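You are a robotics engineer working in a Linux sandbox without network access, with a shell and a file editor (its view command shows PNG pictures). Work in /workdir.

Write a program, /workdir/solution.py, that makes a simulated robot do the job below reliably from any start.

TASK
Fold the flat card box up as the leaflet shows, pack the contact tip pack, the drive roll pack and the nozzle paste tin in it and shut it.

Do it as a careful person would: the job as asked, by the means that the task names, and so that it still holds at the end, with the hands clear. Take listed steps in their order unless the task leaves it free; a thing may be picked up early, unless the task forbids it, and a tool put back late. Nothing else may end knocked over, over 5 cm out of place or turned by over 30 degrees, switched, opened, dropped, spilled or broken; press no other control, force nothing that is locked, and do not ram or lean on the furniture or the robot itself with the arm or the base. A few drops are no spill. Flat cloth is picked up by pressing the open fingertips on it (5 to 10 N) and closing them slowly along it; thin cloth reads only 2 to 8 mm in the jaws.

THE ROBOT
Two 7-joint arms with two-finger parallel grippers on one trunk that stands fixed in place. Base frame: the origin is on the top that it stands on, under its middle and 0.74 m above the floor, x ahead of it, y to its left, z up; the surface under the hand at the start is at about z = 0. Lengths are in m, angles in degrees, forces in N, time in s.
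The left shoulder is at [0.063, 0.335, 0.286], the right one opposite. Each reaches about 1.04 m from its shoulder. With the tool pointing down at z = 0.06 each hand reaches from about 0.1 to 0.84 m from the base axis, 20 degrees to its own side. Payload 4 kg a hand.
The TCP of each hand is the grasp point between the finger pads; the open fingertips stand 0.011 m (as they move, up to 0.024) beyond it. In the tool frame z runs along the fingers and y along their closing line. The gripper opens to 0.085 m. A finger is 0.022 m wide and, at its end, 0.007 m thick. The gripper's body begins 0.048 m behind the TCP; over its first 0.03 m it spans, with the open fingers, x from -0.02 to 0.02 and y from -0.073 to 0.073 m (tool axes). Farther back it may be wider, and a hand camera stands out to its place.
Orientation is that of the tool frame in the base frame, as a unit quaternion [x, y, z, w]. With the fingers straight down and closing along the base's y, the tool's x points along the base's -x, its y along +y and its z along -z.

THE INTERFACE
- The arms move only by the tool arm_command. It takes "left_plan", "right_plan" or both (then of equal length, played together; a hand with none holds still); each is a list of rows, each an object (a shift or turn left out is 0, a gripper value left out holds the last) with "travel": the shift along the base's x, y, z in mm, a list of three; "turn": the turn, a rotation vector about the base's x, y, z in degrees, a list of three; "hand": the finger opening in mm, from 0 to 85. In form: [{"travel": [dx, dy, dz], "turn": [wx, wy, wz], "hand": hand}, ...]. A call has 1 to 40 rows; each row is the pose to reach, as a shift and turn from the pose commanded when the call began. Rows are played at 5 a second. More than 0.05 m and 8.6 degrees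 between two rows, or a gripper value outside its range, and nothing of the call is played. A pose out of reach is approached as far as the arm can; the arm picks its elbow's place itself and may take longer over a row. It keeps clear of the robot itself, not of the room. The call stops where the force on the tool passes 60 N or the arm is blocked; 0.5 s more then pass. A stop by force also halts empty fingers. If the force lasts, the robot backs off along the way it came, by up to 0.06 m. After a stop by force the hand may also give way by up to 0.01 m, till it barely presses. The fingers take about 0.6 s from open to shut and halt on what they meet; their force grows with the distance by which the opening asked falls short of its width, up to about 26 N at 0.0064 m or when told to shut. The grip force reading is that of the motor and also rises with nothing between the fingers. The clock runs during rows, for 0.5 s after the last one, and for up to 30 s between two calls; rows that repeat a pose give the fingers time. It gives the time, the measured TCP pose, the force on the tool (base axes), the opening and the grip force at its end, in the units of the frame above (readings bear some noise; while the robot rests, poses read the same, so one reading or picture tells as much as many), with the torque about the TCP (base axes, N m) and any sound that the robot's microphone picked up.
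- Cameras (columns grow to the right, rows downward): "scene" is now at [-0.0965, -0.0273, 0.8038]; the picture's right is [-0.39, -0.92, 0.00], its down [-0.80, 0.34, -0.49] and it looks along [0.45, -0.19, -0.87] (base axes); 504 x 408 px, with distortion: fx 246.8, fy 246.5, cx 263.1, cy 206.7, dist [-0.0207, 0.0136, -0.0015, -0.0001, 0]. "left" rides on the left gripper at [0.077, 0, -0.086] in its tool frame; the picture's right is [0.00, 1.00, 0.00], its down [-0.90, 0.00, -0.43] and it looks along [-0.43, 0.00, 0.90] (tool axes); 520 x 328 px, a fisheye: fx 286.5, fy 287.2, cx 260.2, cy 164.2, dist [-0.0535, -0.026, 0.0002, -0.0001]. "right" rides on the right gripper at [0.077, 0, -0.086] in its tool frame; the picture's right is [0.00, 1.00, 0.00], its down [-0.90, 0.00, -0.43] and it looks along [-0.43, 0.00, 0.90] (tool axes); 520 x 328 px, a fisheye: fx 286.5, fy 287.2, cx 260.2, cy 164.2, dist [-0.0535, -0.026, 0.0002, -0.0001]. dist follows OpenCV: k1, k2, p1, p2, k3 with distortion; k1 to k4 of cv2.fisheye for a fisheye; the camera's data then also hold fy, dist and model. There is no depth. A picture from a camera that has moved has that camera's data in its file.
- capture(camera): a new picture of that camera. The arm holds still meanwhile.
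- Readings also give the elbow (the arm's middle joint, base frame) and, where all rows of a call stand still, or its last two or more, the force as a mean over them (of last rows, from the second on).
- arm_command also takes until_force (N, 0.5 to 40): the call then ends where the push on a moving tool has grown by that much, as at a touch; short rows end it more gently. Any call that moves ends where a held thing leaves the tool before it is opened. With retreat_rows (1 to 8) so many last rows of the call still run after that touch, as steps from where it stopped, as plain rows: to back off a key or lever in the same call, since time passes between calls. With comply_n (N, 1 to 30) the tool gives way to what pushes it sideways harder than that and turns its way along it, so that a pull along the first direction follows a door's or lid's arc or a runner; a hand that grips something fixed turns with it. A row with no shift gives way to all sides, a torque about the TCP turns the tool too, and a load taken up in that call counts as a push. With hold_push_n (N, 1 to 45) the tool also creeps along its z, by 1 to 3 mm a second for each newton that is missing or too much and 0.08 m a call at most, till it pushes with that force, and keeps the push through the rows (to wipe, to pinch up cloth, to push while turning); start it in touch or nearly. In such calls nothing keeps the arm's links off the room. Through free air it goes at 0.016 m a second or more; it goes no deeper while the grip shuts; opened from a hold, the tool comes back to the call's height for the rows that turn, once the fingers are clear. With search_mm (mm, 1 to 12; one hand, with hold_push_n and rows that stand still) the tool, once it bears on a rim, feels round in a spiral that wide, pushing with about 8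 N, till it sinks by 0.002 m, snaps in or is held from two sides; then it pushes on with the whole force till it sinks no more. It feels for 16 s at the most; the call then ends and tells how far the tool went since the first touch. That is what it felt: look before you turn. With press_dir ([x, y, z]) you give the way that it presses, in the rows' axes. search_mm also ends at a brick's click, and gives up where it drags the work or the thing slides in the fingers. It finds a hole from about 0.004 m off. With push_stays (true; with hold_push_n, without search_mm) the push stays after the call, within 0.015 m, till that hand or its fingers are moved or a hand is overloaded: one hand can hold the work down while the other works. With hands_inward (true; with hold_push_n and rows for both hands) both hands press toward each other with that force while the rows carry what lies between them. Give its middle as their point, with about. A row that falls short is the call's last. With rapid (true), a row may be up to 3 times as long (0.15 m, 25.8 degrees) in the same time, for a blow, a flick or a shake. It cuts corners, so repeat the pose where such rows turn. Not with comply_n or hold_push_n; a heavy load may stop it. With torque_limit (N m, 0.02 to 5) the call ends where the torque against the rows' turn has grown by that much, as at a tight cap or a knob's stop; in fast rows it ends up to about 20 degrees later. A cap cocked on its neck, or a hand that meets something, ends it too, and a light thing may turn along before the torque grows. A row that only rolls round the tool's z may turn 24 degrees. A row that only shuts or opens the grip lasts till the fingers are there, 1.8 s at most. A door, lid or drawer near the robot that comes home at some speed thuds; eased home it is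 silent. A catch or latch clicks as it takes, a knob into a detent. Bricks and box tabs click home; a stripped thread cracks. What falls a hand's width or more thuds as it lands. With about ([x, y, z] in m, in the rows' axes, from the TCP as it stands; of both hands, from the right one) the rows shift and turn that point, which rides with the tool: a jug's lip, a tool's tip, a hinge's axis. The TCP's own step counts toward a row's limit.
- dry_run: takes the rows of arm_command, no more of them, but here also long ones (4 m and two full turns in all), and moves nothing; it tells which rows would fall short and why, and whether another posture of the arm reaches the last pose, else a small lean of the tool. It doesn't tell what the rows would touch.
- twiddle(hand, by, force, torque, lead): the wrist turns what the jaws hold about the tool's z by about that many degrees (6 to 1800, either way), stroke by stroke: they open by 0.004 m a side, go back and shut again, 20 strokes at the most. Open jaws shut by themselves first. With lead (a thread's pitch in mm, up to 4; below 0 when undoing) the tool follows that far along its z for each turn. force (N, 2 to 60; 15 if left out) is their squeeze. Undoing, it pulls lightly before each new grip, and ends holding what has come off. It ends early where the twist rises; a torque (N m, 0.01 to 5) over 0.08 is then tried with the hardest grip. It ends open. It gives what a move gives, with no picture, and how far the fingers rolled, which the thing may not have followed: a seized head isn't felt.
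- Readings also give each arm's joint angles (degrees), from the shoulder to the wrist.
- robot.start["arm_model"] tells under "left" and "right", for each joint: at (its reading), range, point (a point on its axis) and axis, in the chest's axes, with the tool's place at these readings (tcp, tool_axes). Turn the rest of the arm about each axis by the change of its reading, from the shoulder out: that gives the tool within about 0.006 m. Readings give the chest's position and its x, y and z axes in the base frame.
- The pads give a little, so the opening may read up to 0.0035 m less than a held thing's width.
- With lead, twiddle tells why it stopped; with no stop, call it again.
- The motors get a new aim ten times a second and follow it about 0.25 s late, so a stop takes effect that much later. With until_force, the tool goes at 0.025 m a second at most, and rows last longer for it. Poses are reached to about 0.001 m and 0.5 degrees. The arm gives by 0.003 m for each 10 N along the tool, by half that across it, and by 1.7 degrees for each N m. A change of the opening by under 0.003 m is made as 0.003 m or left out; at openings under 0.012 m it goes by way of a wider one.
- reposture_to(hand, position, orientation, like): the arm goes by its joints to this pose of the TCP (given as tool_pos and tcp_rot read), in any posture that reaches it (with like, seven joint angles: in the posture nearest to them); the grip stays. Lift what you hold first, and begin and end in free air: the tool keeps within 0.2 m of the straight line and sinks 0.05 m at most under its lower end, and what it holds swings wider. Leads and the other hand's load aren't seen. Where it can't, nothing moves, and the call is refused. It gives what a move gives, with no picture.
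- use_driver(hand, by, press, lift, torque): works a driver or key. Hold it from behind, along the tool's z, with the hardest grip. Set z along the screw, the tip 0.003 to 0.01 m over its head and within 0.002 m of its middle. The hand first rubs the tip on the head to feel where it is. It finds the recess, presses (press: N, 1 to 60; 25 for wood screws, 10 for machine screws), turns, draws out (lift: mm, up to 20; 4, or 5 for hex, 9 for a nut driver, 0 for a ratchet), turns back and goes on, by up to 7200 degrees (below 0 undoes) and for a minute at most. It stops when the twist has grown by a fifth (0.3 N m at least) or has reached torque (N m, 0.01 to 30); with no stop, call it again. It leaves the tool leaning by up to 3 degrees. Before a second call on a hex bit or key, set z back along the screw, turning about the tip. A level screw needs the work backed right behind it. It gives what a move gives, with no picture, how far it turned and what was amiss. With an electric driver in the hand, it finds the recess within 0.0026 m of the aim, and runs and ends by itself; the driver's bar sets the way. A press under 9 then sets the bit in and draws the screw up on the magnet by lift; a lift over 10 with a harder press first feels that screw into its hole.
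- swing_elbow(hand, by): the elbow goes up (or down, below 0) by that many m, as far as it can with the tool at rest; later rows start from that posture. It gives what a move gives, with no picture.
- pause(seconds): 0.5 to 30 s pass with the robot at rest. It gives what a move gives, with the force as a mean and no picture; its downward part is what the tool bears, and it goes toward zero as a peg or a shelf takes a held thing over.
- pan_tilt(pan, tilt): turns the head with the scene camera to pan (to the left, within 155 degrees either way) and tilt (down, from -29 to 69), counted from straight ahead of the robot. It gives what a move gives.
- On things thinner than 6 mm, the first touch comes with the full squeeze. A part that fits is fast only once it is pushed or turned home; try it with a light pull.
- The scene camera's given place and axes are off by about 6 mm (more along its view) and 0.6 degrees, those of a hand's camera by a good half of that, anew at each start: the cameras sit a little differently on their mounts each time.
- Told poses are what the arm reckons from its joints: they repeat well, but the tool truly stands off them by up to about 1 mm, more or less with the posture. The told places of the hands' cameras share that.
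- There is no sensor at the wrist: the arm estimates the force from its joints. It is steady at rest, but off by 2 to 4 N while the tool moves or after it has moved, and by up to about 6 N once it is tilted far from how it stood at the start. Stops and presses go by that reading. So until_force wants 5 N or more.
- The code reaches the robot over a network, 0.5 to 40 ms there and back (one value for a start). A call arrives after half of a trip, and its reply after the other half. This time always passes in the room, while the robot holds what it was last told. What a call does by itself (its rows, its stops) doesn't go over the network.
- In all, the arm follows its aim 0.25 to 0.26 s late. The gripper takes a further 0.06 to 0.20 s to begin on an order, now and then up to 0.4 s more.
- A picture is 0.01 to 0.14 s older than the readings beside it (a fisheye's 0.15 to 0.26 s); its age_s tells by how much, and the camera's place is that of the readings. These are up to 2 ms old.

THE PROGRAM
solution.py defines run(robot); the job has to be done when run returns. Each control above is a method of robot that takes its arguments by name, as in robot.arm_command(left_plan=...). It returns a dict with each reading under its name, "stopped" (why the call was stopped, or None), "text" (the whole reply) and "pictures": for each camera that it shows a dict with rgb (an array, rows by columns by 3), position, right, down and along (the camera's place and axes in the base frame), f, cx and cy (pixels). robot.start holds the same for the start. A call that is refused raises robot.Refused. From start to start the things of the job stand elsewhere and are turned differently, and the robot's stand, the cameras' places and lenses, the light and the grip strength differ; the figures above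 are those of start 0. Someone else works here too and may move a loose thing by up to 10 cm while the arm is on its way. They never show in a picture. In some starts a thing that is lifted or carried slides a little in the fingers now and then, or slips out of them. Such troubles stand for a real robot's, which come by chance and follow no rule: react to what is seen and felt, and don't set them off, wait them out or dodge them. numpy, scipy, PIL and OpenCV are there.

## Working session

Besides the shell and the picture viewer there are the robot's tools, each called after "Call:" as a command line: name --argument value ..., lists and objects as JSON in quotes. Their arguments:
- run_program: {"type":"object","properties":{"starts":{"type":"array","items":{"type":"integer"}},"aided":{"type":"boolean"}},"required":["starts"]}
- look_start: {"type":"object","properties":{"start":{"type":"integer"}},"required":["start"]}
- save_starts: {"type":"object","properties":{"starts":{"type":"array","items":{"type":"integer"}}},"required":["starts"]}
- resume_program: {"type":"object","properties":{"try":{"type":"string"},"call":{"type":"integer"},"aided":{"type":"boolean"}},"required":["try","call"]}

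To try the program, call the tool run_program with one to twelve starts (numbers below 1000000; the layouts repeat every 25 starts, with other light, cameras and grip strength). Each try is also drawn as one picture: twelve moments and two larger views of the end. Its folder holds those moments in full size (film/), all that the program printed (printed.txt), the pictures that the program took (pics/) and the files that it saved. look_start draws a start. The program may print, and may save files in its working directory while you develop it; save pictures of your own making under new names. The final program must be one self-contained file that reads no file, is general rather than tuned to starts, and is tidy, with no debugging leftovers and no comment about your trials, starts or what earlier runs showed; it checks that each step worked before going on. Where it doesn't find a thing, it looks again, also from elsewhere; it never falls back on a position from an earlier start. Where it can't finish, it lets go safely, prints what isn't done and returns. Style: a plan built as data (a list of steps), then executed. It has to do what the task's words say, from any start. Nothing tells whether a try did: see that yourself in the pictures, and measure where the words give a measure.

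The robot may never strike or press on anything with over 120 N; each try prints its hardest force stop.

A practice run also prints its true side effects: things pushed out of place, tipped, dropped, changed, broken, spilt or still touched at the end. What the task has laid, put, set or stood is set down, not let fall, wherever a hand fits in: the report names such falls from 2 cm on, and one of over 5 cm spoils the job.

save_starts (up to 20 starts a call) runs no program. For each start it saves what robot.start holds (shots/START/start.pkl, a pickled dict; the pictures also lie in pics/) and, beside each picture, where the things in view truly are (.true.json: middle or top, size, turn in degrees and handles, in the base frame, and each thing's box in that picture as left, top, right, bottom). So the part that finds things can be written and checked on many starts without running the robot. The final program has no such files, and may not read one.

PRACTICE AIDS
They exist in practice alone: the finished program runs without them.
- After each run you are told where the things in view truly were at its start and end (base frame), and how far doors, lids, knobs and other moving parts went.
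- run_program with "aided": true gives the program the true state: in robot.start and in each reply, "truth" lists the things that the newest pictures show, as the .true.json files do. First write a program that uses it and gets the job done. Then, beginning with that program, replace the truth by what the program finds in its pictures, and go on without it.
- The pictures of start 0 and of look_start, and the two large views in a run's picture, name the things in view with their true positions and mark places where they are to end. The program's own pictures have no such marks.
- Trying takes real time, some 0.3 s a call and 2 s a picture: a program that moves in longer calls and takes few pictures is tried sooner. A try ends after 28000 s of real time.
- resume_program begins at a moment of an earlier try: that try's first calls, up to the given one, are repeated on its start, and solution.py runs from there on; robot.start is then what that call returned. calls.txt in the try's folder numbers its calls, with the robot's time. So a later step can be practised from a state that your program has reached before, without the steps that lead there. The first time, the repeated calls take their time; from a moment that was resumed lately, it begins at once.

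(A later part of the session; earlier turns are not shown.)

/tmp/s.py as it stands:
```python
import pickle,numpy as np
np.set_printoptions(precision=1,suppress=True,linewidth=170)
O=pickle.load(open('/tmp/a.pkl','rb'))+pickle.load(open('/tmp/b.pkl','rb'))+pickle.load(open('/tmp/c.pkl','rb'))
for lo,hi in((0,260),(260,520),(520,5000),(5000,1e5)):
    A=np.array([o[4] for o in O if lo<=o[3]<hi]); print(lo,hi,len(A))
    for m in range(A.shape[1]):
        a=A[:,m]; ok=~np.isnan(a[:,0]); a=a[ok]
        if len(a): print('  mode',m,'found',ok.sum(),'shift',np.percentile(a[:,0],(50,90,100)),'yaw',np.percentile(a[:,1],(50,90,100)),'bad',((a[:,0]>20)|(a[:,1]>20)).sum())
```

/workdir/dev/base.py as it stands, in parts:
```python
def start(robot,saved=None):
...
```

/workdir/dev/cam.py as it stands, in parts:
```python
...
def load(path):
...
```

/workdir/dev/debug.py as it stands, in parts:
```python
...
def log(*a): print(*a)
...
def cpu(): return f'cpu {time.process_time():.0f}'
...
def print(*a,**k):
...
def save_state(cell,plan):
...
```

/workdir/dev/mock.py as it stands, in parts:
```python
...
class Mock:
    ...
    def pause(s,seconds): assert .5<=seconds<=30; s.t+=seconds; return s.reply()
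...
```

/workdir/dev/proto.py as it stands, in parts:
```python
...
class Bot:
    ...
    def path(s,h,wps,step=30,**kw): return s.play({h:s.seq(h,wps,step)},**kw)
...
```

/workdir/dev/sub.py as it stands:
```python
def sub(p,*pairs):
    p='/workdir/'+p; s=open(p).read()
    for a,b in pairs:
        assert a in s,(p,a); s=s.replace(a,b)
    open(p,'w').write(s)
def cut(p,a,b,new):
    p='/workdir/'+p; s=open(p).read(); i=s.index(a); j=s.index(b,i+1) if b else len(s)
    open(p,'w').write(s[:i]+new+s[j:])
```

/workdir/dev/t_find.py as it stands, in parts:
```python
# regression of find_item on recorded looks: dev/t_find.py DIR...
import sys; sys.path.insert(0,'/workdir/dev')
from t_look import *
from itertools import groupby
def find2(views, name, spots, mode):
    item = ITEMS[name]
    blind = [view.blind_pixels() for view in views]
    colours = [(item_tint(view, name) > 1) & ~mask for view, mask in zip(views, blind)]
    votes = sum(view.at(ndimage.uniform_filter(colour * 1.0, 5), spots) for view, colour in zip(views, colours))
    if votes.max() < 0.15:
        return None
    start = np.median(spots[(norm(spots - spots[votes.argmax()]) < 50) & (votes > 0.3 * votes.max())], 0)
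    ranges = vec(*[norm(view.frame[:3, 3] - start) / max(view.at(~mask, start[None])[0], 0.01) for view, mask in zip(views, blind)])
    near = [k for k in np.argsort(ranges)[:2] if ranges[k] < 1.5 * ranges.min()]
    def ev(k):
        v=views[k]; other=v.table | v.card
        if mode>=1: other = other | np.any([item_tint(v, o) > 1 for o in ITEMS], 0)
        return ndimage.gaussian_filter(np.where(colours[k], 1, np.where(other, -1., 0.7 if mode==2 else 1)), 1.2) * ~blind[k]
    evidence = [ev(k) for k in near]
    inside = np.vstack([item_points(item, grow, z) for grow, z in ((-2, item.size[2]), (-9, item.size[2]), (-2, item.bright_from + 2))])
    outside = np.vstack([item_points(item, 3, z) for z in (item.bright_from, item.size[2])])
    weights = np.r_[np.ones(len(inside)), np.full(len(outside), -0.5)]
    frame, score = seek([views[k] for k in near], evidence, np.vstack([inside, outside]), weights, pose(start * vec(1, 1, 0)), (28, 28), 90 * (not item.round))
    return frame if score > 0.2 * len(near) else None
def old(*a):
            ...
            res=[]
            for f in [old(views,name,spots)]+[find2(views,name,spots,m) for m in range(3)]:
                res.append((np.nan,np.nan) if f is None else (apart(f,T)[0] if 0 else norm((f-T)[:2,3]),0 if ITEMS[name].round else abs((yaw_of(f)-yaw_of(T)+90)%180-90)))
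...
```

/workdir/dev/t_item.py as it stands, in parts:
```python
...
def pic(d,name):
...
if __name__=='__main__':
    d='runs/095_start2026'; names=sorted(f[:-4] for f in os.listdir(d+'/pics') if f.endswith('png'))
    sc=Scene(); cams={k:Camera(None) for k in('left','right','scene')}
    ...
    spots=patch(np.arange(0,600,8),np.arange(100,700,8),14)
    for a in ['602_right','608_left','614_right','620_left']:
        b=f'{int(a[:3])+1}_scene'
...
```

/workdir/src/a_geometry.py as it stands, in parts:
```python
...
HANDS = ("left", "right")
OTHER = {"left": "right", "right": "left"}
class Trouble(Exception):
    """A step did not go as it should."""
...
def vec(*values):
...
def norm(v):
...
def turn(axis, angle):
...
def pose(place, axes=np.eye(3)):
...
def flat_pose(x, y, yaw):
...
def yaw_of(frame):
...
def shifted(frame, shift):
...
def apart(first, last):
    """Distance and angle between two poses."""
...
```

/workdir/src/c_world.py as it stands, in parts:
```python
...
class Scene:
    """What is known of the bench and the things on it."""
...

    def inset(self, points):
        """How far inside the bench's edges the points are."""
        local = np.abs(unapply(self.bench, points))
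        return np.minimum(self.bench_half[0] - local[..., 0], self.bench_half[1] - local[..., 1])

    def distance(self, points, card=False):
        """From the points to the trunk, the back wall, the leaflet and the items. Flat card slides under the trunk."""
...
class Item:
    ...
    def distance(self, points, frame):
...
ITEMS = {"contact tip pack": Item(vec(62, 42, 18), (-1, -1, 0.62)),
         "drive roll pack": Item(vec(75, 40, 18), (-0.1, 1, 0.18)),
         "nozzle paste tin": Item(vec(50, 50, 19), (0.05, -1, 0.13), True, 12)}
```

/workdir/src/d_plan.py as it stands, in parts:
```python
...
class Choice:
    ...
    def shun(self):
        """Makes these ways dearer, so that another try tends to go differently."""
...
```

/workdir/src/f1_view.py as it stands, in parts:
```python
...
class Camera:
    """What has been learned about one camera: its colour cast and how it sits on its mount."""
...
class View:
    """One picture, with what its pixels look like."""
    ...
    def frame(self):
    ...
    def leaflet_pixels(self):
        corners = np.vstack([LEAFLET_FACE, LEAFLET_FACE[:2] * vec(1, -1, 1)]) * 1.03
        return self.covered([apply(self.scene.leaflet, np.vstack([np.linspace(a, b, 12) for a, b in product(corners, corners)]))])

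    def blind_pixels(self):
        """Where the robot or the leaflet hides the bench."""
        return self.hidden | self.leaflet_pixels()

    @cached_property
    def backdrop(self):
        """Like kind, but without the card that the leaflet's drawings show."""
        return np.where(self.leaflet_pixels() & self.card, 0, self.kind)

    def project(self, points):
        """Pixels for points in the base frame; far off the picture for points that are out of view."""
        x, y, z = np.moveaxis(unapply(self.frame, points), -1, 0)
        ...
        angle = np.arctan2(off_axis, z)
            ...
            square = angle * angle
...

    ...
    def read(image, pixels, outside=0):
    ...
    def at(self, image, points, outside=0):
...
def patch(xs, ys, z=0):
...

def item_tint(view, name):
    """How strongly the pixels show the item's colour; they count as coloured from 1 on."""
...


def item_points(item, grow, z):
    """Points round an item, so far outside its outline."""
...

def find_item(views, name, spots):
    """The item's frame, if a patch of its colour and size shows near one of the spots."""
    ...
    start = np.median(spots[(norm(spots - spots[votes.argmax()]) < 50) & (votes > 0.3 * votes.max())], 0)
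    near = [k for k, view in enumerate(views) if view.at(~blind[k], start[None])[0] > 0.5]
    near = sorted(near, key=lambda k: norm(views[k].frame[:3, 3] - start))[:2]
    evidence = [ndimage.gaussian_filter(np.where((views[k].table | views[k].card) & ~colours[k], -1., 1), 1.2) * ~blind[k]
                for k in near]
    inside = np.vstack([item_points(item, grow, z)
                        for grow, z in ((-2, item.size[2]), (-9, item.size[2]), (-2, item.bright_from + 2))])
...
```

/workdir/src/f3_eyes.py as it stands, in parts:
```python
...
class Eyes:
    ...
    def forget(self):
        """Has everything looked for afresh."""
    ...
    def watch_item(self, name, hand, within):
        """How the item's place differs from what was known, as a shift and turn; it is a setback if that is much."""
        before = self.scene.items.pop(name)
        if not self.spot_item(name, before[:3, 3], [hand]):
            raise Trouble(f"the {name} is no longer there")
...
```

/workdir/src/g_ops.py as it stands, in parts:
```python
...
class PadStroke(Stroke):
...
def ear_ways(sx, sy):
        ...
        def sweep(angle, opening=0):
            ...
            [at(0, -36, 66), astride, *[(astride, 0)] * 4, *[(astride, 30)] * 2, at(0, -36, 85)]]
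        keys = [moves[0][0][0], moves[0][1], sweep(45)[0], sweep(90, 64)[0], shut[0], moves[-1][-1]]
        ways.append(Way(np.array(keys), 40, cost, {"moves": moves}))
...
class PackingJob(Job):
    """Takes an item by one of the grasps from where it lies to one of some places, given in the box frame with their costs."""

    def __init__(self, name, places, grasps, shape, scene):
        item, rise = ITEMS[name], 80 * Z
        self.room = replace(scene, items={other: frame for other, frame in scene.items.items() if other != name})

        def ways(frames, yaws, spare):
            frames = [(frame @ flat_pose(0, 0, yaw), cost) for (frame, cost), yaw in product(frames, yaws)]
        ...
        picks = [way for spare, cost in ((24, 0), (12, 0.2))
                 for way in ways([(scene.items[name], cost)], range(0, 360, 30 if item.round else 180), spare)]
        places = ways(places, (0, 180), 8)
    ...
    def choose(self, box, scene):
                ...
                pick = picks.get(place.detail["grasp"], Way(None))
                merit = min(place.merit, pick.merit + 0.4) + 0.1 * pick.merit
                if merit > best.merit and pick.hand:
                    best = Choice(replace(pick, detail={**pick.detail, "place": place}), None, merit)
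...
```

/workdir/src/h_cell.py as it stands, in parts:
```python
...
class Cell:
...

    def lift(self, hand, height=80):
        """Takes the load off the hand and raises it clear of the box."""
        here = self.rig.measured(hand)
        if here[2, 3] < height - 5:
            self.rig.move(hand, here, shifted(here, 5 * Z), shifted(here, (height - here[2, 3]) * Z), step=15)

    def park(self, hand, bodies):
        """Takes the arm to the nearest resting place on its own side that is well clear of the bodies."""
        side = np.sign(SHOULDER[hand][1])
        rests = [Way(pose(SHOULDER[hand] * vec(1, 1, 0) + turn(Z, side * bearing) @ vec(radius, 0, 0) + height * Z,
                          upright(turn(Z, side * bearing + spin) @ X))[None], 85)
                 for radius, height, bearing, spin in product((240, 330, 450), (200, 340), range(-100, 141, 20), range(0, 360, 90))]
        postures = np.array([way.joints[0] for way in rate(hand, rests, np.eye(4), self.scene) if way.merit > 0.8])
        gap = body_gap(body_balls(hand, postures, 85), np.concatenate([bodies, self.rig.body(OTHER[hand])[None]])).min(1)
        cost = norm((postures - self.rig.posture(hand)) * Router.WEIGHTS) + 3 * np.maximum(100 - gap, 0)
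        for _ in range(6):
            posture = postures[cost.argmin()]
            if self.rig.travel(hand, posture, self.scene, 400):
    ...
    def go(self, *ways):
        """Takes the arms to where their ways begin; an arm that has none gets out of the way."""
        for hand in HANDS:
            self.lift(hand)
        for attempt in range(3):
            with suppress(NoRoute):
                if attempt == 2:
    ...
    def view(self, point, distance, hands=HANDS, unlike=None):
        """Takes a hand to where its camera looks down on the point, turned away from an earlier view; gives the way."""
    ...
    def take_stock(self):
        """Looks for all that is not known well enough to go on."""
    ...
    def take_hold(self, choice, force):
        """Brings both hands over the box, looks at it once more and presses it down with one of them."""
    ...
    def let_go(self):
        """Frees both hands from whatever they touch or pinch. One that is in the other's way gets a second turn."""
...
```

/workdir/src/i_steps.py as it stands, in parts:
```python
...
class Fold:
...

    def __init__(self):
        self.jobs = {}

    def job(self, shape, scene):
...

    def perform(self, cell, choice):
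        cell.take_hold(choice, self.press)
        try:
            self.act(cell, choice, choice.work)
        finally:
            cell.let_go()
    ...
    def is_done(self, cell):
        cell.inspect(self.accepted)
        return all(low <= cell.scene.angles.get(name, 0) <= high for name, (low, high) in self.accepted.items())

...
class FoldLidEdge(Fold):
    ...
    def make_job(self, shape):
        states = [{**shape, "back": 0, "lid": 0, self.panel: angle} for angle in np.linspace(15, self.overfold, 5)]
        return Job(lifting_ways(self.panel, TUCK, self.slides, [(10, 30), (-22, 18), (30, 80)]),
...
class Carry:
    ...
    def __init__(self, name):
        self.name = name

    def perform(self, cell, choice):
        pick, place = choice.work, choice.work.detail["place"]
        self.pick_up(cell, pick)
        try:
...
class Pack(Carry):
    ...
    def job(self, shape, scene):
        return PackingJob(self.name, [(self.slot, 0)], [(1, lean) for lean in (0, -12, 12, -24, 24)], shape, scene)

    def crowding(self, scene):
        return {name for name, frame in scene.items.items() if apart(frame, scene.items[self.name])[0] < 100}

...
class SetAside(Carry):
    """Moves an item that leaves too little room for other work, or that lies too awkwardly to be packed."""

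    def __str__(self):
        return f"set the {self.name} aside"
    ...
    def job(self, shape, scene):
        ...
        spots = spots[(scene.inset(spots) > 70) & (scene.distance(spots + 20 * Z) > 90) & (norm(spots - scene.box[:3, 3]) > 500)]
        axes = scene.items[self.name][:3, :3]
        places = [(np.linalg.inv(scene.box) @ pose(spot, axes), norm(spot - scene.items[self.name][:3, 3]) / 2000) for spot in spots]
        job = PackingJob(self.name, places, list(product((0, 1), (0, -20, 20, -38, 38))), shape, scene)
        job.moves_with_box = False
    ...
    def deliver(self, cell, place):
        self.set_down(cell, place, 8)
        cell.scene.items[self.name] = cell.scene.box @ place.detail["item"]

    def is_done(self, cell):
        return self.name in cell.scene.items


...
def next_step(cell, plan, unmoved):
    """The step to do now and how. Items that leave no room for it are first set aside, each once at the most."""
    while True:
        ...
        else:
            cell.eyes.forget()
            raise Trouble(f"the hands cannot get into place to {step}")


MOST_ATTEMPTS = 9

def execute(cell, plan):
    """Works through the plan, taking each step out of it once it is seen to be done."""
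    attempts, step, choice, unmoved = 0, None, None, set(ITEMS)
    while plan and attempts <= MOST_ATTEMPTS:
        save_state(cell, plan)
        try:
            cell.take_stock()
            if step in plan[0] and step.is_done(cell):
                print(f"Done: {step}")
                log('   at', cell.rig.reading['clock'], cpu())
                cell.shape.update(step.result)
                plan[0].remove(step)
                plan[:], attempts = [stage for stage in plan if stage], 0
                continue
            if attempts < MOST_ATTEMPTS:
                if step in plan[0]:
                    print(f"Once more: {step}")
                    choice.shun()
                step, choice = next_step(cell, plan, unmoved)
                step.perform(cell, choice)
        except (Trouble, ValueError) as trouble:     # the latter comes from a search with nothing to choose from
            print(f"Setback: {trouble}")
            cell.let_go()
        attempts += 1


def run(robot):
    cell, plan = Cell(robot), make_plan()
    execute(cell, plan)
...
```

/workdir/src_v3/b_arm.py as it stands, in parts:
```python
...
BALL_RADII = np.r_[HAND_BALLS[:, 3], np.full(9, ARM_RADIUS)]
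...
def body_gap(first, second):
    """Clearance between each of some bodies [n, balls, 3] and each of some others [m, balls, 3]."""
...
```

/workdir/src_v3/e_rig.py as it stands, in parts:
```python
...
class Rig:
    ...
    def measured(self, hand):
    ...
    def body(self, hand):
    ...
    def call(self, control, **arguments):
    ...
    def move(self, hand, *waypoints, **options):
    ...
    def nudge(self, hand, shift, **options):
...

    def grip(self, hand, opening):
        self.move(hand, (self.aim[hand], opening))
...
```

View /workdir/pics/v.png

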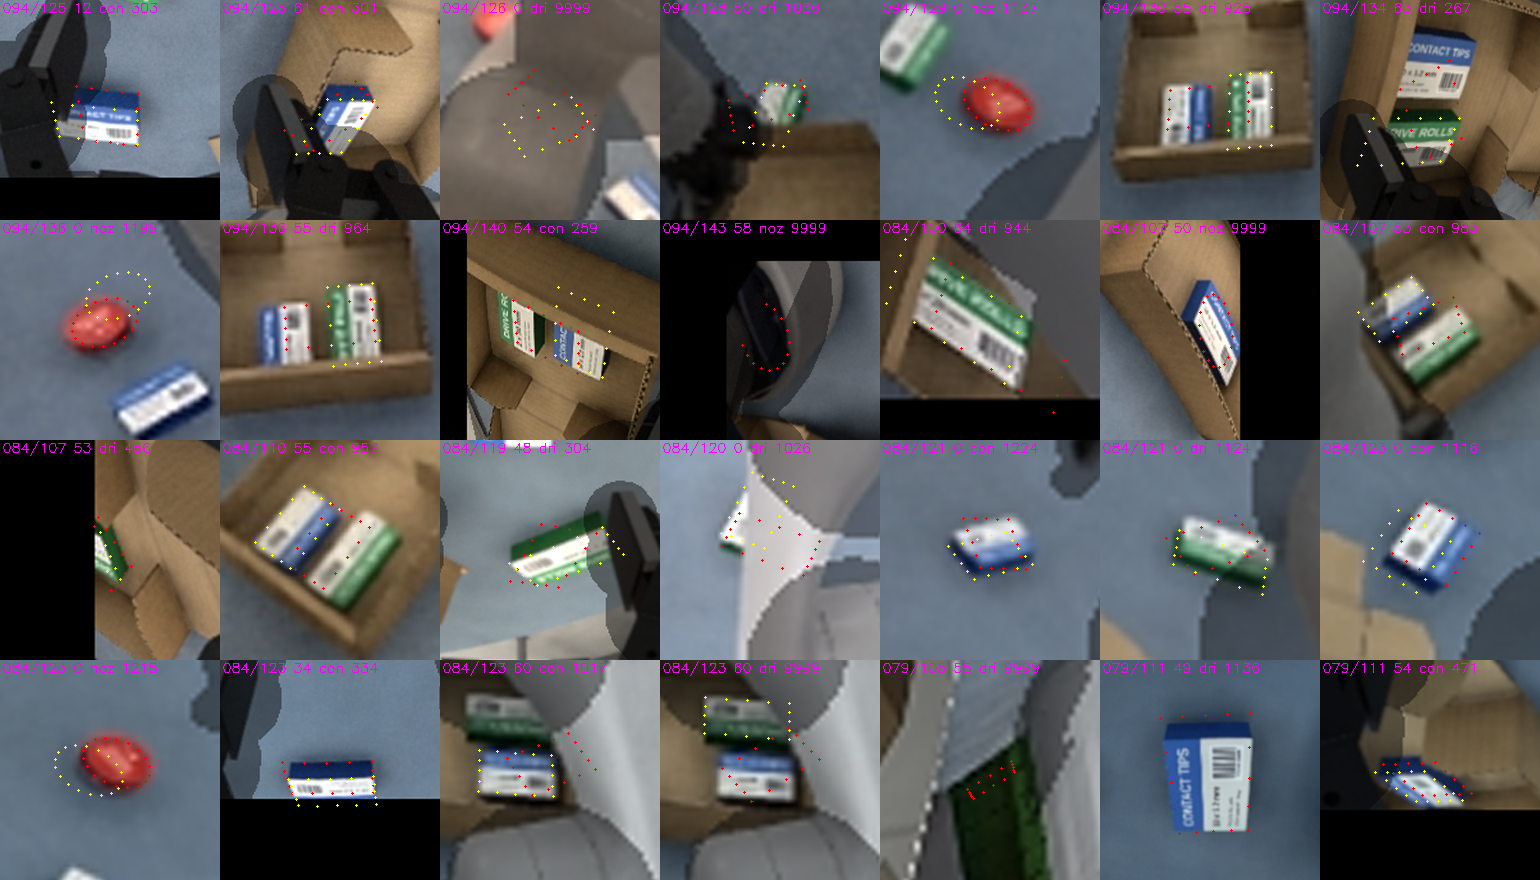

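```bash
cd /workdir; export OMP_NUM_THREADS=1 OPENBLAS_NUM_THREADS=1; python3 - <<'E'
import sys; sys.path.insert(0,'dev')
from sub import *
cut('src/f1_view.py','def item_tint(view, name):','def item_points(','')
sub('src/f1_view.py',('''    def project(self, points):''','''    @cached_property
    def tints(self):
        """For each item, how strongly the pixels show its colour and no other's; they count as coloured from 1 on."""
        tints = np.array([(item.tint[0] * self.warmth + item.tint[1] * self.green) / item.tint[2] for item in ITEMS.values()])
        return dict(zip(ITEMS, tints * (tints == tints.max(0)) * (self.light > 0.04)))

    def project(self, points):'''),
('(item_tint(view, name) > 1)','(view.tints[name] > 1)'),
('''    near = [k for k, view in enumerate(views) if view.at(~blind[k], start[None])[0] > 0.5]
    near = sorted(near, key=lambda k: norm(views[k].frame[:3, 3] - start))[:2]
    evidence = [ndimage.gaussian_filter(np.where((views[k].table | views[k].card) & ~colours[k], -1., 1), 1.2) * ~blind[k]
                for k in near]
''','''    ranges = vec(*[norm(view.frame[:3, 3] - start) / (view.at(~mask, start[None])[0] + 0.01) for view, mask in zip(views, blind)])
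    near, evidence = [k for k in ranges.argsort()[:2] if ranges[k] < 1.5 * ranges.min()], []
    for k in near:
        foreign = views[k].table | views[k].card | (sum(views[k].tints.values()) > 1)
        evidence.append(ndimage.gaussian_filter(np.select([colours[k], foreign], [1, -1], 0.7), 1.2) * ~blind[k])
'''),('score > 0.2 * len(near)','score > 0.15 * len(near)'))
sub('src/f3_eyes.py',('item_tint(view, name)','view.tints[name]'))
s=open('dev/t_find.py').read()
a=s.index('def find2'); b=s.index('def old')
s=s[:a]+s[b:]; s=s.replace("[old(views,name,spots)]+[find2(views,name,spots,m) for m in range(3)]","[find_item(views,name,spots)]"); open('dev/t_find.py','w').write(s)
E
grep -n item_tint src/*.py dev/*.py | cut -c1-100; (python3 dev/t_find.py /tmp/a.pkl runs/094_start* & python3 dev/t_find.py /tmp/b.pkl runs/084_start* ; python3 dev/t_find.py /tmp/c.pkl runs/079_start* ; wait); python3 /tmp/s.py; python3 - <<'E'
import pickle
O=sum([pickle.load(open(f'/tmp/{k}.pkl','rb')) for k in 'abc'],[])
for o in O:
    if o[4][0][0]>35: print(o)
E
cat > /tmp/t.py <<'E'
import sys; sys.path.insert(0,'/workdir/dev')
from t_item import *
for d,ns,spots in (('runs/095_start7156',['576_right','597_right','603_right','608_right'],patch(np.arange(300,700,8),np.arange(-800,-400,8),14)),('runs/095_start2026',['602_right','608_left','614_right','620_left'],patch(np.arange(0,600,8),np.arange(100,700,8),14))):
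    names=sorted(f[:-4] for f in os.listdir(d+'/pics') if f.endswith('png'))
    sc=Scene(); cams={k:Camera(None) for k in('left','right','scene')}
    sc.leaflet=flat_pose(-900,900,0); none=(np.zeros((1,3))+1e4,np.ones(1))
    for n in names[:60]: View(cams[n.split('_')[1]],pic(d,n),sc,*none)
    for n in ns:
        v=View(cams[n.split('_')[1]],pic(d,n),sc,*none); s=View(cams['scene'],pic(d,f'{int(n[:3])+1}_scene'),sc,*none)
        print(n,*[None if f is None else (f[:2,3],round(yaw_of(f))) for name in list(ITEMS)[:2] for f in (find_item([v,s],name,spots),find_item([s],name,spots))])
E
python3 /tmp/t.py
```

```text
dev/t_item.py:20:        v=View(cams[a.split('_')[1]],pic(d,a),sc,*none); col=item_tint(v,'contact t
0 260 157
  mode 0 found 157 shift [ 1.2  2.6 36.9] yaw [ 0.2  1.6 87.9] bad 1
260 520 70
  mode 0 found 56 shift [ 2.8 16.4 26. ] yaw [ 0.2 10.  88.9] bad 7
520 5000 211
  mode 0 found 178 shift [ 5.5 18.2 40.9] yaw [ 0.9  6.1 89.8] bad 18
5000 100000.0 75
  mode 0 found 21 shift [   4.5  379.  1231.4] yaw [ 1.3 43.2 77.8] bad 7
('runs/094_start130', 55, 'drive roll pack', np.float64(928.4040911679529), [(np.float64(40.267554432443866), np.float64(88.95119335783903))])
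('runs/094_start140', 54, 'contact tip pack', np.float64(258.9603025926651), [(np.float64(36.89209400428546), np.float64(87.90901118971601))])
('runs/094_start143', 58, 'nozzle paste tin', 9999, [(np.float64(221.0093012433555), 0)])
('runs/084_start107', 50, 'nozzle paste tin', 9999, [(np.float64(379.0067682378719), 0)])
('runs/084_start107', 53, 'contact tip pack', np.float64(982.6341426979535), [(np.float64(40.91905049683224), np.float64(18.68816363804403))])
('runs/084_start120', 0, 'drive roll pack', np.float64(1026.0867117354167), [(np.float64(38.986744486950805), np.float64(89.38626398714501))])
('runs/079_start105', 55, 'drive roll pack', 9999, [(np.float64(1231.3792282263669), np.float64(43.18197762056798))])
('runs/079_start109', 65, 'contact tip pack', 9999, [(np.float64(438.8214896671828), np.float64(16.428446155268034))])
('runs/079_start109', 65, 'nozzle paste tin', 9999, [(np.float64(337.68498385394935), 0)])
576_right (array([ 449. , -589.4]), 24) None (array([ 507.8, -585.9]), -83) (array([ 521. , -571.3]), -79)
597_right (array([ 445. , -587.9]), 22) (array([ 475.2, -564.5]), 15) (array([ 503.3, -585.5]), -79) (array([ 516.8, -568. ]), -77)
603_right (array([ 447.3, -588.5]), 24) None (array([ 507.8, -585.9]), -83) (array([ 520.7, -570.7]), -79)
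608_right (array([ 447.2, -587.5]), 24) None (array([ 508.3, -585.4]), -84) (array([ 521.5, -571.2]), -80)
602_right (array([253.6, 374.2]), -73) None (array([204.7, 478.3]), 7) (array([207.2, 470.6]), 47)
608_left (array([262.2, 370.9]), -73) None (array([216.4, 472.4]), 5) (array([208.3, 498.1]), -43)
614_right (array([253. , 373.8]), -73) None (array([204.7, 478.5]), 7) (array([207.7, 471.7]), 47)
620_left (array([263.3, 370.9]), -73) None (array([217. , 472.5]), 5) (array([208.3, 498.1]), -43)
```

```bash
cd /workdir; export OMP_NUM_THREADS=1 OPENBLAS_NUM_THREADS=1; python3 - <<'E'
import sys; sys.path.insert(0,'dev')
from sub import *
sub('src/c_world.py',('(0.05, -1, 0.13)','(0.15, -1, 0.33)'))
E
(python3 dev/t_find.py /tmp/a.pkl runs/094_start* & python3 dev/t_find.py /tmp/b.pkl runs/084_start* ; python3 dev/t_find.py /tmp/c.pkl runs/079_start* ; wait); python3 /tmp/s.py; python3 - <<'E'
import pickle,numpy as np
O=sum([pickle.load(open(f'/tmp/{k}.pkl','rb')) for k in 'abc'],[])
for o in O:
    if o[4][0][0]>45: print(o)
for n in ('con','dri','noz'):
    for lo,hi in((0,520),(520,5000)):
        A=np.array([o[4][0] for o in O if o[2][:3]==n and lo<o[3]<hi]); print(n,lo,len(A),'missed',np.isnan(A[:,0]).sum())
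E
```

```text
0 260 157
  mode 0 found 157 shift [ 1.2  2.5 36.9] yaw [ 0.2  1.6 87.9] bad 1
260 520 70
  mode 0 found 56 shift [ 2.6 16.4 26. ] yaw [ 0.2 10.  88.9] bad 7
520 5000 211
  mode 0 found 176 shift [ 5.3 18.3 40.9] yaw [ 0.9  6.2 89.8] bad 19
5000 100000.0 75
  mode 0 found 18 shift [   3.6  149.7 1231.4] yaw [ 2.  51.  77.8] bad 4
('runs/079_start105', 55, 'drive roll pack', 9999, [(np.float64(1231.3792282263669), np.float64(43.18197762056798))])
('runs/079_start109', 65, 'contact tip pack', 9999, [(np.float64(438.8214896671828), np.float64(16.428446155268034))])
con 0 61 missed 7
con 520 89 missed 30
dri 0 78 missed 6
dri 520 71 missed 2
noz 0 88 missed 1
noz 520 51 missed 3
```

```bash
cd /workdir; export OMP_NUM_THREADS=1 OPENBLAS_NUM_THREADS=1; python3 - <<'E'
import sys; sys.path.insert(0,'dev')
from sub import *
sub('src/g_ops.py',('moves[0][1], sweep(45)[0], sweep(90, 64)[0]','moves[0][1], sweep(35)[0], sweep(65)[0], sweep(90, 64)[0]'))
sub('src/e_rig.py',('''    def grip(self, hand, opening):''','''    def can_shift(self, hand, shift):
        rows = [{"travel": (share * shift).tolist()} for share in (0.2, 0.5, 1)]
        return "fall short" not in self.call("dry_run", **{hand + "_plan": rows})["text"]

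    def grip(self, hand, opening):'''))
cut('src/h_cell.py','    def lift(self, hand, height=80):','    def park(','''    def lift(self, hand, height=80):
        """Takes the load off the hand and raises it clear of the box, aslant if the arm cannot go straight up."""
        rig, here = self.rig, self.rig.measured(hand)
        if here[2, 3] > height - 5:
            return
        with suppress(OutOfReach):
            return rig.move(hand, here, shifted(here, 5 * Z), shifted(here, (height - here[2, 3]) * Z), step=15)
        shifts = np.array([turn(Z, bearing) @ vec(side, 0, height - rig.aim[hand][2, 3])
                           for side in (25, 50) for bearing in range(0, 360, 45)])
        bodies = rig.body(hand) + shifts[:, None]
        room = np.minimum((self.scene.distance(bodies) - BALL_RADII).min(1), body_gap(bodies, rig.body(OTHER[hand])[None])[:, 0])
        for k in np.argsort(norm(shifts) - np.minimum(room, 20) * 2):
            if room[k] > 0 and rig.can_shift(hand, shifts[k]):
                with suppress(OutOfReach):
                    return rig.nudge(hand, shifts[k], step=15)

''')
sub('src/h_cell.py',('''        for hand in HANDS:
            with suppress(OutOfReach):
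                self.lift(hand, 170)
        box = self.scene.box''','''        for hand in HANDS:
            self.lift(hand, 170)
        box = self.scene.box'''))
sub('src/i_steps.py',('''{**shape, "back": 0, "lid": 0, self.panel: angle}''','''{**shape, "back": 2 * ("back" in shape), "lid": 0, self.panel: angle}'''))
E
grep -n "def dry_run\|def reposture_to\|out of reach" dev/mock.py; cat dev/mock.py | sed -n 1,140p | cut -c1-220; cat dev/allmock.sh
```

```text
99:    def reposture_to(s,hand,position,orientation,like=None):
"""Kinematic stand-in for the robot with a crude renderer. usage: mock.py START [fault ...]"""
import sys, os, pickle, json, numpy as np, time, cv2, types
from scipy.spatial.transform import Rotation as Rot
M=types.ModuleType('sol'); sys.modules['sol']=M; G=M.__dict__; exec(compile(open(os.environ.get('SOL','/workdir/solution.py')).read(),'solution.py','exec'),G)
N=int(sys.argv[1]); FAULTS=dict((f.split('=')[0],f.split('=')[1]) for f in sys.argv[2:]); os.makedirs('/tmp/mock',exist_ok=True)
G['MOCK']='/tmp/mock/states_'+sys.argv[1]; open(G['MOCK']+'.pkl','wb')
globals().update({k:v for k,v in G.items() if not k.startswith('__') and k not in('print','run')})
def wrap(a): return (a+180)%360-180
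BL=eval(open('/workdir/dev/leaflets.txt').read()); rng=np.random.default_rng(N+int(FAULTS.get('seed',0)))
W=Scene(); HELD={}; FLAGS=set()
for f in ('scene','left','right'):
  for t in json.load(open(f'/workdir/shots/{N}/pics/000_{f}.true.json'))['things']:
    if 'centre' not in t: continue
    fr=flat_pose(t['centre'][0]*1000,t['centre'][1]*1000,t.get('yaw',0))
    if t['name']=='flat card box': W.box=fr
    elif t['name']=='leaflet': W.leaflet=fr
    elif t['name'] in ITEMS: W.items[t['name']]=fr
if N in BL: W.leaflet=flat_pose(*BL[N])
if abs(yaw_of(W.box))<120: W.bench=flat_pose(0,0,-45)@flat_pose(304,105,0); W.bench_half=vec(594,353)
else: W.bench=flat_pose(0,0,90)@flat_pose(150*(W.box[1,3]>100),52,0); W.bench_half=vec(550+150*(W.box[1,3]>100),353)
for n in ITEMS:
    while n not in W.items:
        p=apply(W.box,vec(rng.uniform(-200,200),rng.uniform(-450,-250),0))
        if W.distance(p[None]+9*Z)[0]>60 and W.inset(p)>60: W.items[n]=flat_pose(*p[:2],rng.uniform(0,180))
COL=dict(zip(ITEMS,[(30,70,200),(30,150,60),(220,50,50)]))
def render(pic,st):
    v=View.__new__(View); v.lens=pic; v.told=pose(1000*np.array(pic['position']),np.column_stack([pic[k] for k in('right','down','along')])); v.camera=Camera(0); v.trim=pic['err']; eye=v.frame[:3,3]
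    h,w=pic['rgb'].shape[:2]; im=np.full((2*h,2*w,3),170,np.uint8); polys=[]
    def paint(P,c):
        P=np.vstack([np.linspace(a,b,int(norm(b-a)/12)+1,endpoint=False) for a,b in zip(P,np.roll(P,-1,0))]); L=unapply(v.frame,P); r=np.hypot(L[:,0],L[:,1]); a=np.arctan2(r,L[:,2])
        if a.min()>1.01 and len(P)<60: return
        a=np.minimum(a,1.01); L=np.column_stack([L[:,:2]/r[:,None]*np.sin(a)[:,None],np.cos(a)])*500
        cv2.fillPoly(im,[((v.project(apply(v.frame,L))*2+.5)*16).astype(np.int32)],tuple(map(float,c)),shift=4)
    def prism(F,O,z0,z1,c):
        lo,hi=[apply(F,O*vec(1,1,0)+z*Z) for z in(z0,z1)]; mid=(lo.mean(0)+hi.mean(0))/2
        for P in [lo,hi]+[np.array([lo[k-1],lo[k],hi[k],hi[k-1]]) for k in range(len(O))]:
            n=unit(np.cross(P[1]-P[0],P[2]-P[0])); n*=np.sign(n@(P.mean(0)-mid))
            if n@(eye-P[0])>0: polys.append((norm(P.mean(0)-eye)+1000*(P[:,2].max()<3.5),P,np.array(c)*(.62+.3*n[2]+.08*n[0])))
    sq=np.array([(-1,-1,0),(1,-1,0),(1,1,0),(-1,1,0)],float); hx,hy=W.bench_half
    paint(apply(W.bench,np.array([(-hx,hy,0),(hx,hy,0),(hx,hy,300),(-hx,hy,300)])),(70,70,70))
    for x in np.linspace(-hx,hx,9)[:-1]:
        for y in np.linspace(-hy,hy,5)[:-1]:
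            c=apply(W.bench,vec(x+hx/8,y+hy/4,0))
            if unit(c-eye)@v.frame[:3,2]>.1: paint(apply(W.bench,sq*vec(hx/8+.5,hy/4+.5,0)+vec(x+hx/8,y+hy/4,0)),(112,128,142))
    F=panel_frames(W.angles)
    for n,p in PANELS.items(): prism(W.box@F[n],p.outline,0,3,(205,176,133))
    for n,f in W.items.items():
        it=ITEMS[n]; prism(f,item_points(it,0,0) if it.round else sq*it.size/2,it.bright_from,it.size[2],COL[n])
    polys.append((norm(apply(W.leaflet,120*Z)-eye),apply(W.leaflet,LEAFLET_FACE),(205,200,188)))
    for _,P,c in sorted(polys,key=lambda p:-p[0]): paint(P,c)
    im=cv2.resize(im,(w,h),interpolation=cv2.INTER_AREA); v.light=im[...,0]
    for hd in HANDS:
        k=np.r_[:10] if hd==pic['cam'] else np.r_[:len(BALL_RADII)]; im[v.covered(v.ball_rims(body_balls(hd,np.array(st[hd+'_joint angles']),st[hd+'_gripper_width']*1000)[k],BALL_RADII[k]-3))]=60
    im[v.covered(v.ball_rims(TRUNK_BALLS[:,:3],TRUNK_BALLS[:,3]))]=50
    return im
TNAME={v:k for k,v in G.get('TN',{}).items()}
def truth():
    T=[dict(name=n,centre=f[:3,3]/1000,yaw=yaw_of(f),tilt=0) for n,f in [('flat card box',W.box),*W.items.items()]]
    return T+[dict(name='flat card box '+TNAME[k],centre=[0,0,0],now=W.angles.get(k,0)) for k in TNAME]
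def shove(fr,others):
    for _ in range(200):
        new=shifted(fr,turn(Z,rng.uniform(0,360))@vec(rng.uniform(50,100),0,0))
        if others(new): return new
    return fr
class Mock:
    class Refused(Exception): pass
    def __init__(s,n):
        s.start=pickle.load(open(f'/workdir/shots/{n}/start.pkl','rb')); s.st={k:v for k,v in s.start.items()}; s.n=0; s.t=0; s.pt=s.start['head pan, tilt']; s.moves=0
        s.err={c:small_move(rng.normal(size=6)*np.repeat((4,.4) if c=='scene' else (2,.2),3)) for c in('scene',*HANDS)}
    def reply(s,text=''):
        s.n+=1; o=dict(s.st); o.update(stopped=None,text=text,clock=round(s.t,1)); return o
    def tip(s,h):
        R=Rot.from_quat(s.st[h+'_tcp_rot']).as_matrix(); return pose(np.array(s.st[h+'_tool_pos'])*1000+24*R[:,2],R)
    def put(s,h,p,R,like=None):
        T=pose(np.array(p)*1000+24*R[:,2],R); q=nearest_posture(h,T,np.array(like if like is not None else s.st[h+'_joint angles']))
        m=np.minimum(q-JOINT_LOW,JOINT_HIGH-q).min()
        if m<2 or inverse(h,T)[2]<2: print('REACH',s.n+1,h,np.round(p,3),round(m),file=sys.stderr)
        s.st[h+'_tool_pos']=list(p); s.st[h+'_tcp_rot']=Rot.from_matrix(R).as_quat().tolist(); s.st[h+'_joint angles']=q
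        if h in HELD: W.items[HELD[h][0]]=T@HELD[h][1]
    def drop(s,h):
        n=HELD.pop(h)[0]; f=W.items[n]; W.items[n]=pose([*f[:2,3],3*(W.box_distance(f[None,:3,3]*vec(1,1,0)+4*Z)[0]<2)],turn(Z,yaw_of(f))); s.st[h+'_finger_force']=0
    def hand(s,h,w):
        if w==0 and h not in HELD and 'fold' not in FLAGS and s.st[h+'_gripper_width']>.045:
            for n,f in W.items.items():
                if norm(f[:3,3]-s.tip(h)[:3,3])<20: HELD[h]=(n,np.linalg.inv(s.tip(h))@f); s.st[h+'_finger_force']=26; s.span=int(abs(f[:3,0]@s.tip(h)[:3,1])<.7)
        if w>0 and h in HELD: s.drop(h)
        s.st[h+'_gripper_width']=(ITEMS[HELD[h][0]].size[s.span] if h in HELD else w or 2.9*('flap' in FLAGS and s.tip(h)[2,3]>15))/1000
    def arm_command(s,**k):
        for h in HANDS:
            rows=k.get(h+'_plan')
            if not rows: continue
            p=np.array(s.st[h+'_tool_pos']); R=Rot.from_quat(s.st[h+'_tcp_rot']).as_matrix(); last=np.zeros(3); assert len(rows)<=40
            for i,r in enumerate(rows):
                t=np.array(r.get('travel',[0,0,0])); assert np.linalg.norm(t-last)<=50.01; last=t; assert 0<=r.get('hand',0)<=85
                if i%3==0 or i==len(rows)-1: s.put(h,p+t/1000,Rot.from_rotvec(np.radians(r.get('turn',[0,0,0]))).as_matrix()@R)
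                if 'hand' in r: s.hand(h,r['hand'])
            s.t+=.5+.2*len(rows)
        return s.reply('heard: click, click' if 'click' in FLAGS and any(r.get('hand')==8.5 for h in HANDS for r in k.get(h+'_plan',[])) else '')
    def reposture_to(s,hand,position,orientation,like=None):
        s.t+=1+np.abs(np.array(like)-s.st[hand+'_joint angles']).max()/30; s.put(hand,position,Rot.from_quat(orientation).as_matrix(),like)
        if hand in HELD and rng.random()<float(FAULTS.get('slip',0)): print('FAULT slip',HELD[hand][0]); s.drop(hand); s.st[hand+'_gripper_width']=0
        if rng.random()<float(FAULTS.get('box',0)):
            inside={n:np.linalg.inv(W.box)@f for n,f in W.items.items() if np.abs(unapply(W.box,f[:3,3])).max()<80}; V=replace(W,items={n:f for n,f in W.items.items() if n not in inside})
            W.box=shove(W.box,lambda b:V.distance(apply(b,card_points(W.angles)),card=True).min()>5 and W.inset(apply(b,FOOTING)).min()>20); W.items.update({n:W.box@f for n,f in inside.items()}); print('FAULT box')
        for n,f in W.items.items():
            if rng.random()<float(FAULTS.get('item',0)) and W.box_distance(f[None,:3,3])[0]>10 and f[2,3]<1:
                V=replace(W,items={k:x for k,x in W.items.items() if k!=n}); W.items[n]=shove(f,lambda g:min(V.distance(g[None,:3,3]+9*Z)[0],V.box_distance(g[None,:3,3])[0],V.inset(g[:3,3]))>50); print('FAULT item',n)
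        return s.reply()
    def pause(s,seconds): assert .5<=seconds<=30; s.t+=seconds; return s.reply()
    def pan_tilt(s,pan,tilt): assert abs(pan)<=155 and -29<=tilt<=69; s.pt=(pan,tilt); return s.reply()
    def capture(s,camera):
        pic=dict(s.start['pictures'][camera],cam=camera,err=s.err[camera])
        if camera=='scene':
            R=turn(Z,s.pt[0])@turn(Y,s.pt[1]); F=pose(vec(-160,0,800)+turn(Z,s.pt[0])@vec(69,0,4),R@np.column_stack([-Y,-Z,X]))
        else: a=unit(LENS_AXIS); F=s.tip(camera)@pose(LENS_PLACE,np.column_stack([Y,np.cross(a,Y),a]))
        pic.update(position=F[:3,3]/1000,right=F[:3,0],down=F[:3,1],along=F[:3,2]); pic['rgb']=render(pic,s.st); s.n+=1
        if 'dump' in FAULTS: cv2.imwrite(f'/tmp/mock/pic_{s.n}_{camera}.png',pic['rgb'][...,::-1])
        return dict(pictures={camera:pic},truth=truth(),text='',stopped=None)
Rig.bear=lambda s,h,t,f,l: s.move(h,s.loaded(h,t,f)) or t
def set_ajar(s,cell,work,creases,*a,old=Fold.set_ajar): W.crease=creases[-1]; old(s,cell,work,creases,*a)
Fold.set_ajar=set_ajar
def tip_up(*a,old=G['tip_up']): old(*a); W.angles[W.crease]=rng.uniform(0,15) if rng.random()<float(FAULTS.get('fold',0)) else 30+10*(W.crease=='inner')
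G['tip_up']=tip_up
def hook(cls):
    act=cls.act
    def new(s,cell,work,hold):
        e=apart(cell.scene.box,W.box); fail=rng.random()<float(FAULTS.get('fold',0)) or e[0]>8
        if e[0]>4 or e[1]>2: print('BAD BOX',np.round(e,1))
        FLAGS.update(['fold']+['flap']*(cls is CreaseBack and not fail)+['click']*(cls is RollFront and not fail))
        try: act(s,cell,work,hold)
        finally: FLAGS.clear()
        if fail: return print('FAULT fold',s)
        W.angles.update({k:v+rng.uniform(-1,2) for k,v in s.result.items()}); W.box=W.box@flat_pose(*rng.normal(0,1.5,2),rng.normal(0,.5))
    cls.act=new
for c in Fold.__subclasses__(): hook(c)
for name,sd in(('slide_by_wall',2),('drag_flat',10)):
    def new(rig,hand,grip,start,goal,old=G[name],sd=sd):
        FLAGS.add('fold'); old(rig,hand,grip,start,goal); FLAGS.clear(); b=goal@flat_pose(*rng.normal(0,sd,2),rng.normal(0,sd/4))
        for n,f in W.items.items():
            if np.abs(unapply(W.box,f[:3,3])).max()<80: W.items[n]=b@np.linalg.inv(W.box)@f
#!/bin/bash
# dev/allmock.sh "STARTS" [faults]
S=${1:-$(seq 0 24)}; shift; echo $S | tr ' ' '\n' | xargs -P2 -I{} /workdir/dev/mk1.sh {} "$@"
```

```bash
cd /workdir; export OMP_NUM_THREADS=1 OPENBLAS_NUM_THREADS=1; python3 - <<'E'
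import sys; sys.path.insert(0,'dev')
from sub import *
sub('src/g_ops.py',('''    """Takes an item by one of the grasps from where it lies to one of some places, given in the box frame with their costs."""

    def __init__(self, name, places, grasps, shape, scene):
        item, rise = ITEMS[name], 80 * Z
''','''    """Takes an item by one of the grasps from where it lies to one of some places, given in the box frame with their costs.

    The pairs of hand and grasp that have been tried are dearer."""

    def __init__(self, name, places, grasps, tried, shape, scene):
        item, rise, self.tried = ITEMS[name], 80 * Z, tried
'''),
('''merit = min(place.merit, pick.merit + 0.4) + 0.1 * pick.merit
''','''merit = min(place.merit, pick.merit + 0.4) + 0.1 * pick.merit - 0.1 * self.tried.count((hand, place.detail["grasp"]))
'''))
sub('src/i_steps.py',
('''    def __init__(self):
        self.jobs = {}
''','''    def __init__(self):
        self.jobs, self.tried = {}, False
'''),
('''    def perform(self, cell, choice):
        cell.take_hold(choice, self.press)
''','''    def perform(self, cell, choice):
        self.tried = True
        choice.shun()
        cell.take_hold(choice, self.press)
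'''),
('''        return all(low <= cell.scene.angles.get(name, 0) <= high''','''        return self.tried and all(low <= cell.scene.angles.get(name, 0) <= high'''),
('''        self.name = name

    def perform(self, cell, choice):
        pick, place = choice.work, choice.work.detail["place"]
''','''        self.name, self.tried = name, []

    def perform(self, cell, choice):
        pick, place = choice.work, choice.work.detail["place"]
        self.tried.append((pick.hand, pick.detail["grasp"]))
'''),
('(0, -12, 12, -24, 24)], shape, scene)','(0, -12, 12, -24, 24)], self.tried, shape, scene)'),
('(0, -20, 20, -38, 38))), shape, scene)','(0, -20, 20, -38, 38))), self.tried, shape, scene)'),
('''too awkwardly to be packed."""
''','''too awkwardly to be packed."""
    moved = False
'''),
('''        cell.scene.items[self.name] = cell.scene.box @ place.detail["item"]

    def is_done(self, cell):
        return self.name in cell.scene.items
''','''        cell.scene.items[self.name], self.moved = cell.scene.box @ place.detail["item"], True

    def is_done(self, cell):
        return self.moved or self.name in cell.packed
'''),
('''each once at the most."""''','''if they are unmoved."""'''),
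('''            cell.eyes.forget()
''','''            cell.eyes.forget()
            unmoved.update(ITEMS)
'''))
cut('src/i_steps.py','def execute(cell, plan):','def run(robot):','''def execute(cell, plan):
    """Works through the plan, taking each step out of it once it is seen to be done."""
    attempts, unmoved = 0, set(ITEMS)
    while plan and attempts <= MOST_ATTEMPTS:
        save_state(cell, plan)
        try:
            cell.take_stock()
            step = next((step for step in plan[0] if step.is_done(cell)), None)
            if step:
                print(f"Done: {step}")
                log('   at', cell.rig.reading['clock'], cpu())
                cell.shape.update(step.result)
                plan[0].remove(step)
                plan[:], attempts = [stage for stage in plan if stage], attempts - 1 if isinstance(step, SetAside) else 0
                continue
            if attempts < MOST_ATTEMPTS:
                cell.take_stock()
                step, choice = next_step(cell, plan, unmoved)
                if step.tried:
                    print(f"Once more: {step}")
                step.perform(cell, choice)
        except (Trouble, ValueError) as trouble:     # the latter comes from a search with nothing to choose from
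            print(f"Setback: {trouble}")
            cell.let_go()
        attempts += 1


''')
s=open('dev/mock.py').read()
s=s.replace("    def pause(s,seconds)","    def dry_run(s,**k): return dict(text='every row is in reach')\n    def pause(s,seconds)"); open('dev/mock.py','w').write(s)
E
sed -n '/def is_done/,+4p' src/i_steps.py | head -30; sed -n '140,200p' dev/mock.py | cut -c1-200; cat dev/mk1.sh
```

```text
    def is_done(self, cell):
        cell.inspect(self.accepted)
        return self.tried and all(low <= cell.scene.angles.get(name, 0) <= high for name, (low, high) in self.accepted.items())


    def is_done(self, cell):
        if cell.rig.clicks < 2:
            cell.inspect(self.result)
        elif super().is_done(cell):
            cell.eyes.lock({**dict.fromkeys(cell.shape, 90), **self.result})
    def is_done(self, cell):
        return self.raised and super().is_done(cell)


class FoldLidEdge(Fold):
    def is_done(self, cell):
        way = None
        for _ in range(3 if self.name in cell.packed else 0):
            found = cell.eyes.item_in_box(self.name)
            if found is not None:
    def is_done(self, cell):
        return self.moved or self.name in cell.packed


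def make_plan():
        for n,f in W.items.items():
            if np.abs(unapply(W.box,f[:3,3])).max()<80: W.items[n]=b@np.linalg.inv(W.box)@f
        W.box=b
    G[name]=new
if __name__=='__main__':
    m=Mock(N); t=time.time(); G['run'](m)
    print('mock ok',m.n,'calls',round(m.t),'s; cpu',round(time.time()-t),'inside',sum(np.abs(unapply(W.box,f[:3,3])).max()<70 for f in W.items.values()))
#!/bin/bash
# mock one start with faults, short report: dev/mk1.sh START [faults]
cd /workdir; export OMP_NUM_THREADS=1 OPENBLAS_NUM_THREADS=1; f=/tmp/mock/$1.txt; timeout 500 python3 dev/mock.py "$@" > $f 2>&1
echo "$*: done $(grep -c ^Done $f) slides $(grep -c ^slide $f) drag $(grep -c DRAG $f) reach $(grep -c REACH $f) inspect $(grep -c inspect $f) faults $(grep -c FAULT $f) bad $(grep -c BAD $f) setbacks $(grep -c Setback $f) | $(grep -m1 'Not done' $f | cut -c10-) | $(grep -m1 Traceback $f) $(tail -1 $f | cut -c1-90)"
```

```bash
cd /workdir; export OMP_NUM_THREADS=1 OPENBLAS_NUM_THREADS=1; python3 - <<'E'
import sys; sys.path.insert(0,'dev')
from sub import *
sub('src/c_world.py',('''    def inset(self, points):''','''    def place_of(self, name):
        if name not in self.items:
            raise Trouble(f"the {name} has been lost from sight")
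        return self.items[name]

    def inset(self, points):'''))
sub('src/g_ops.py',('scene.items[name], cost','scene.place_of(name), cost'))
sub('src/f3_eyes.py',('''        before = self.scene.items.pop(name)
''','''        before = self.scene.place_of(name)
        del self.scene.items[name]
'''))
sub('src/i_steps.py',('apart(frame, scene.items[self.name])[0]','apart(frame, scene.place_of(self.name))[0]'),
('''        axes = scene.items[self.name][:3, :3]
        places = [(np.linalg.inv(scene.box) @ pose(spot, axes), norm(spot - scene.items[self.name][:3, 3]) / 2000) for spot in spots]
''','''        now = scene.place_of(self.name)
        places = [(np.linalg.inv(scene.box) @ pose(spot, now[:3, :3]), norm(spot - now[:3, 3]) / 2000) for spot in spots]
'''),('''                cell.take_stock()
                step, choice = next_step''','''                step, choice = next_step'''))
E
grep -n "items\[" src/*.py | cut -c1-170; dev/mk.sh; time dev/allmock.sh "0 1 6 9 12 16" box=0.02 item=0.03 slip=0.15 fold=0.1
```

```text
src/c_world.py:104:        return self.items[name]
src/f3_eyes.py:153:                del self.scene.items[name]
src/f3_eyes.py:163:        del self.scene.items[name]
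src/f3_eyes.py:166:        now = self.scene.items[name]
src/i_steps.py:223:        del cell.scene.items[self.name]
src/i_steps.py:296:        cell.scene.items[self.name], self.moved = cell.scene.box @ place.detail["item"], True
0 box=0.02 item=0.03 slip=0.15 fold=0.1: done 19 slides 13 drag 1 reach 0 inspect 1 faults 30 bad 0 setbacks 14 |  |  mock ok 1057 calls 1180 s; cpu 55 inside 3
1 box=0.02 item=0.03 slip=0.15 fold=0.1: done 13 slides 14 drag 3 reach 0 inspect 3 faults 35 bad 0 setbacks 13 |  pack the contact tip pack |  mock ok 1348 calls 1466 s; cpu 75 inside 0
6 box=0.02 item=0.03 slip=0.15 fold=0.1: done 16 slides 6 drag 0 reach 0 inspect 0 faults 9 bad 0 setbacks 4 |  |  mock ok 652 calls 779 s; cpu 38 inside 3
9 box=0.02 item=0.03 slip=0.15 fold=0.1: done 17 slides 15 drag 0 reach 0 inspect 1 faults 14 bad 0 setbacks 1 |  |  mock ok 826 calls 1019 s; cpu 47 inside 3
12 box=0.02 item=0.03 slip=0.15 fold=0.1: done 16 slides 7 drag 0 reach 0 inspect 0 faults 19 bad 0 setbacks 5 |  |  mock ok 782 calls 899 s; cpu 50 inside 3
16 box=0.02 item=0.03 slip=0.15 fold=0.1: done 16 slides 11 drag 0 reach 0 inspect 1 faults 21 bad 0 setbacks 6 |  |  mock ok 929 calls 1121 s; cpu 51 inside 3
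real	2m55.362s
user	5m15.704s
sys	0m2.890s
```

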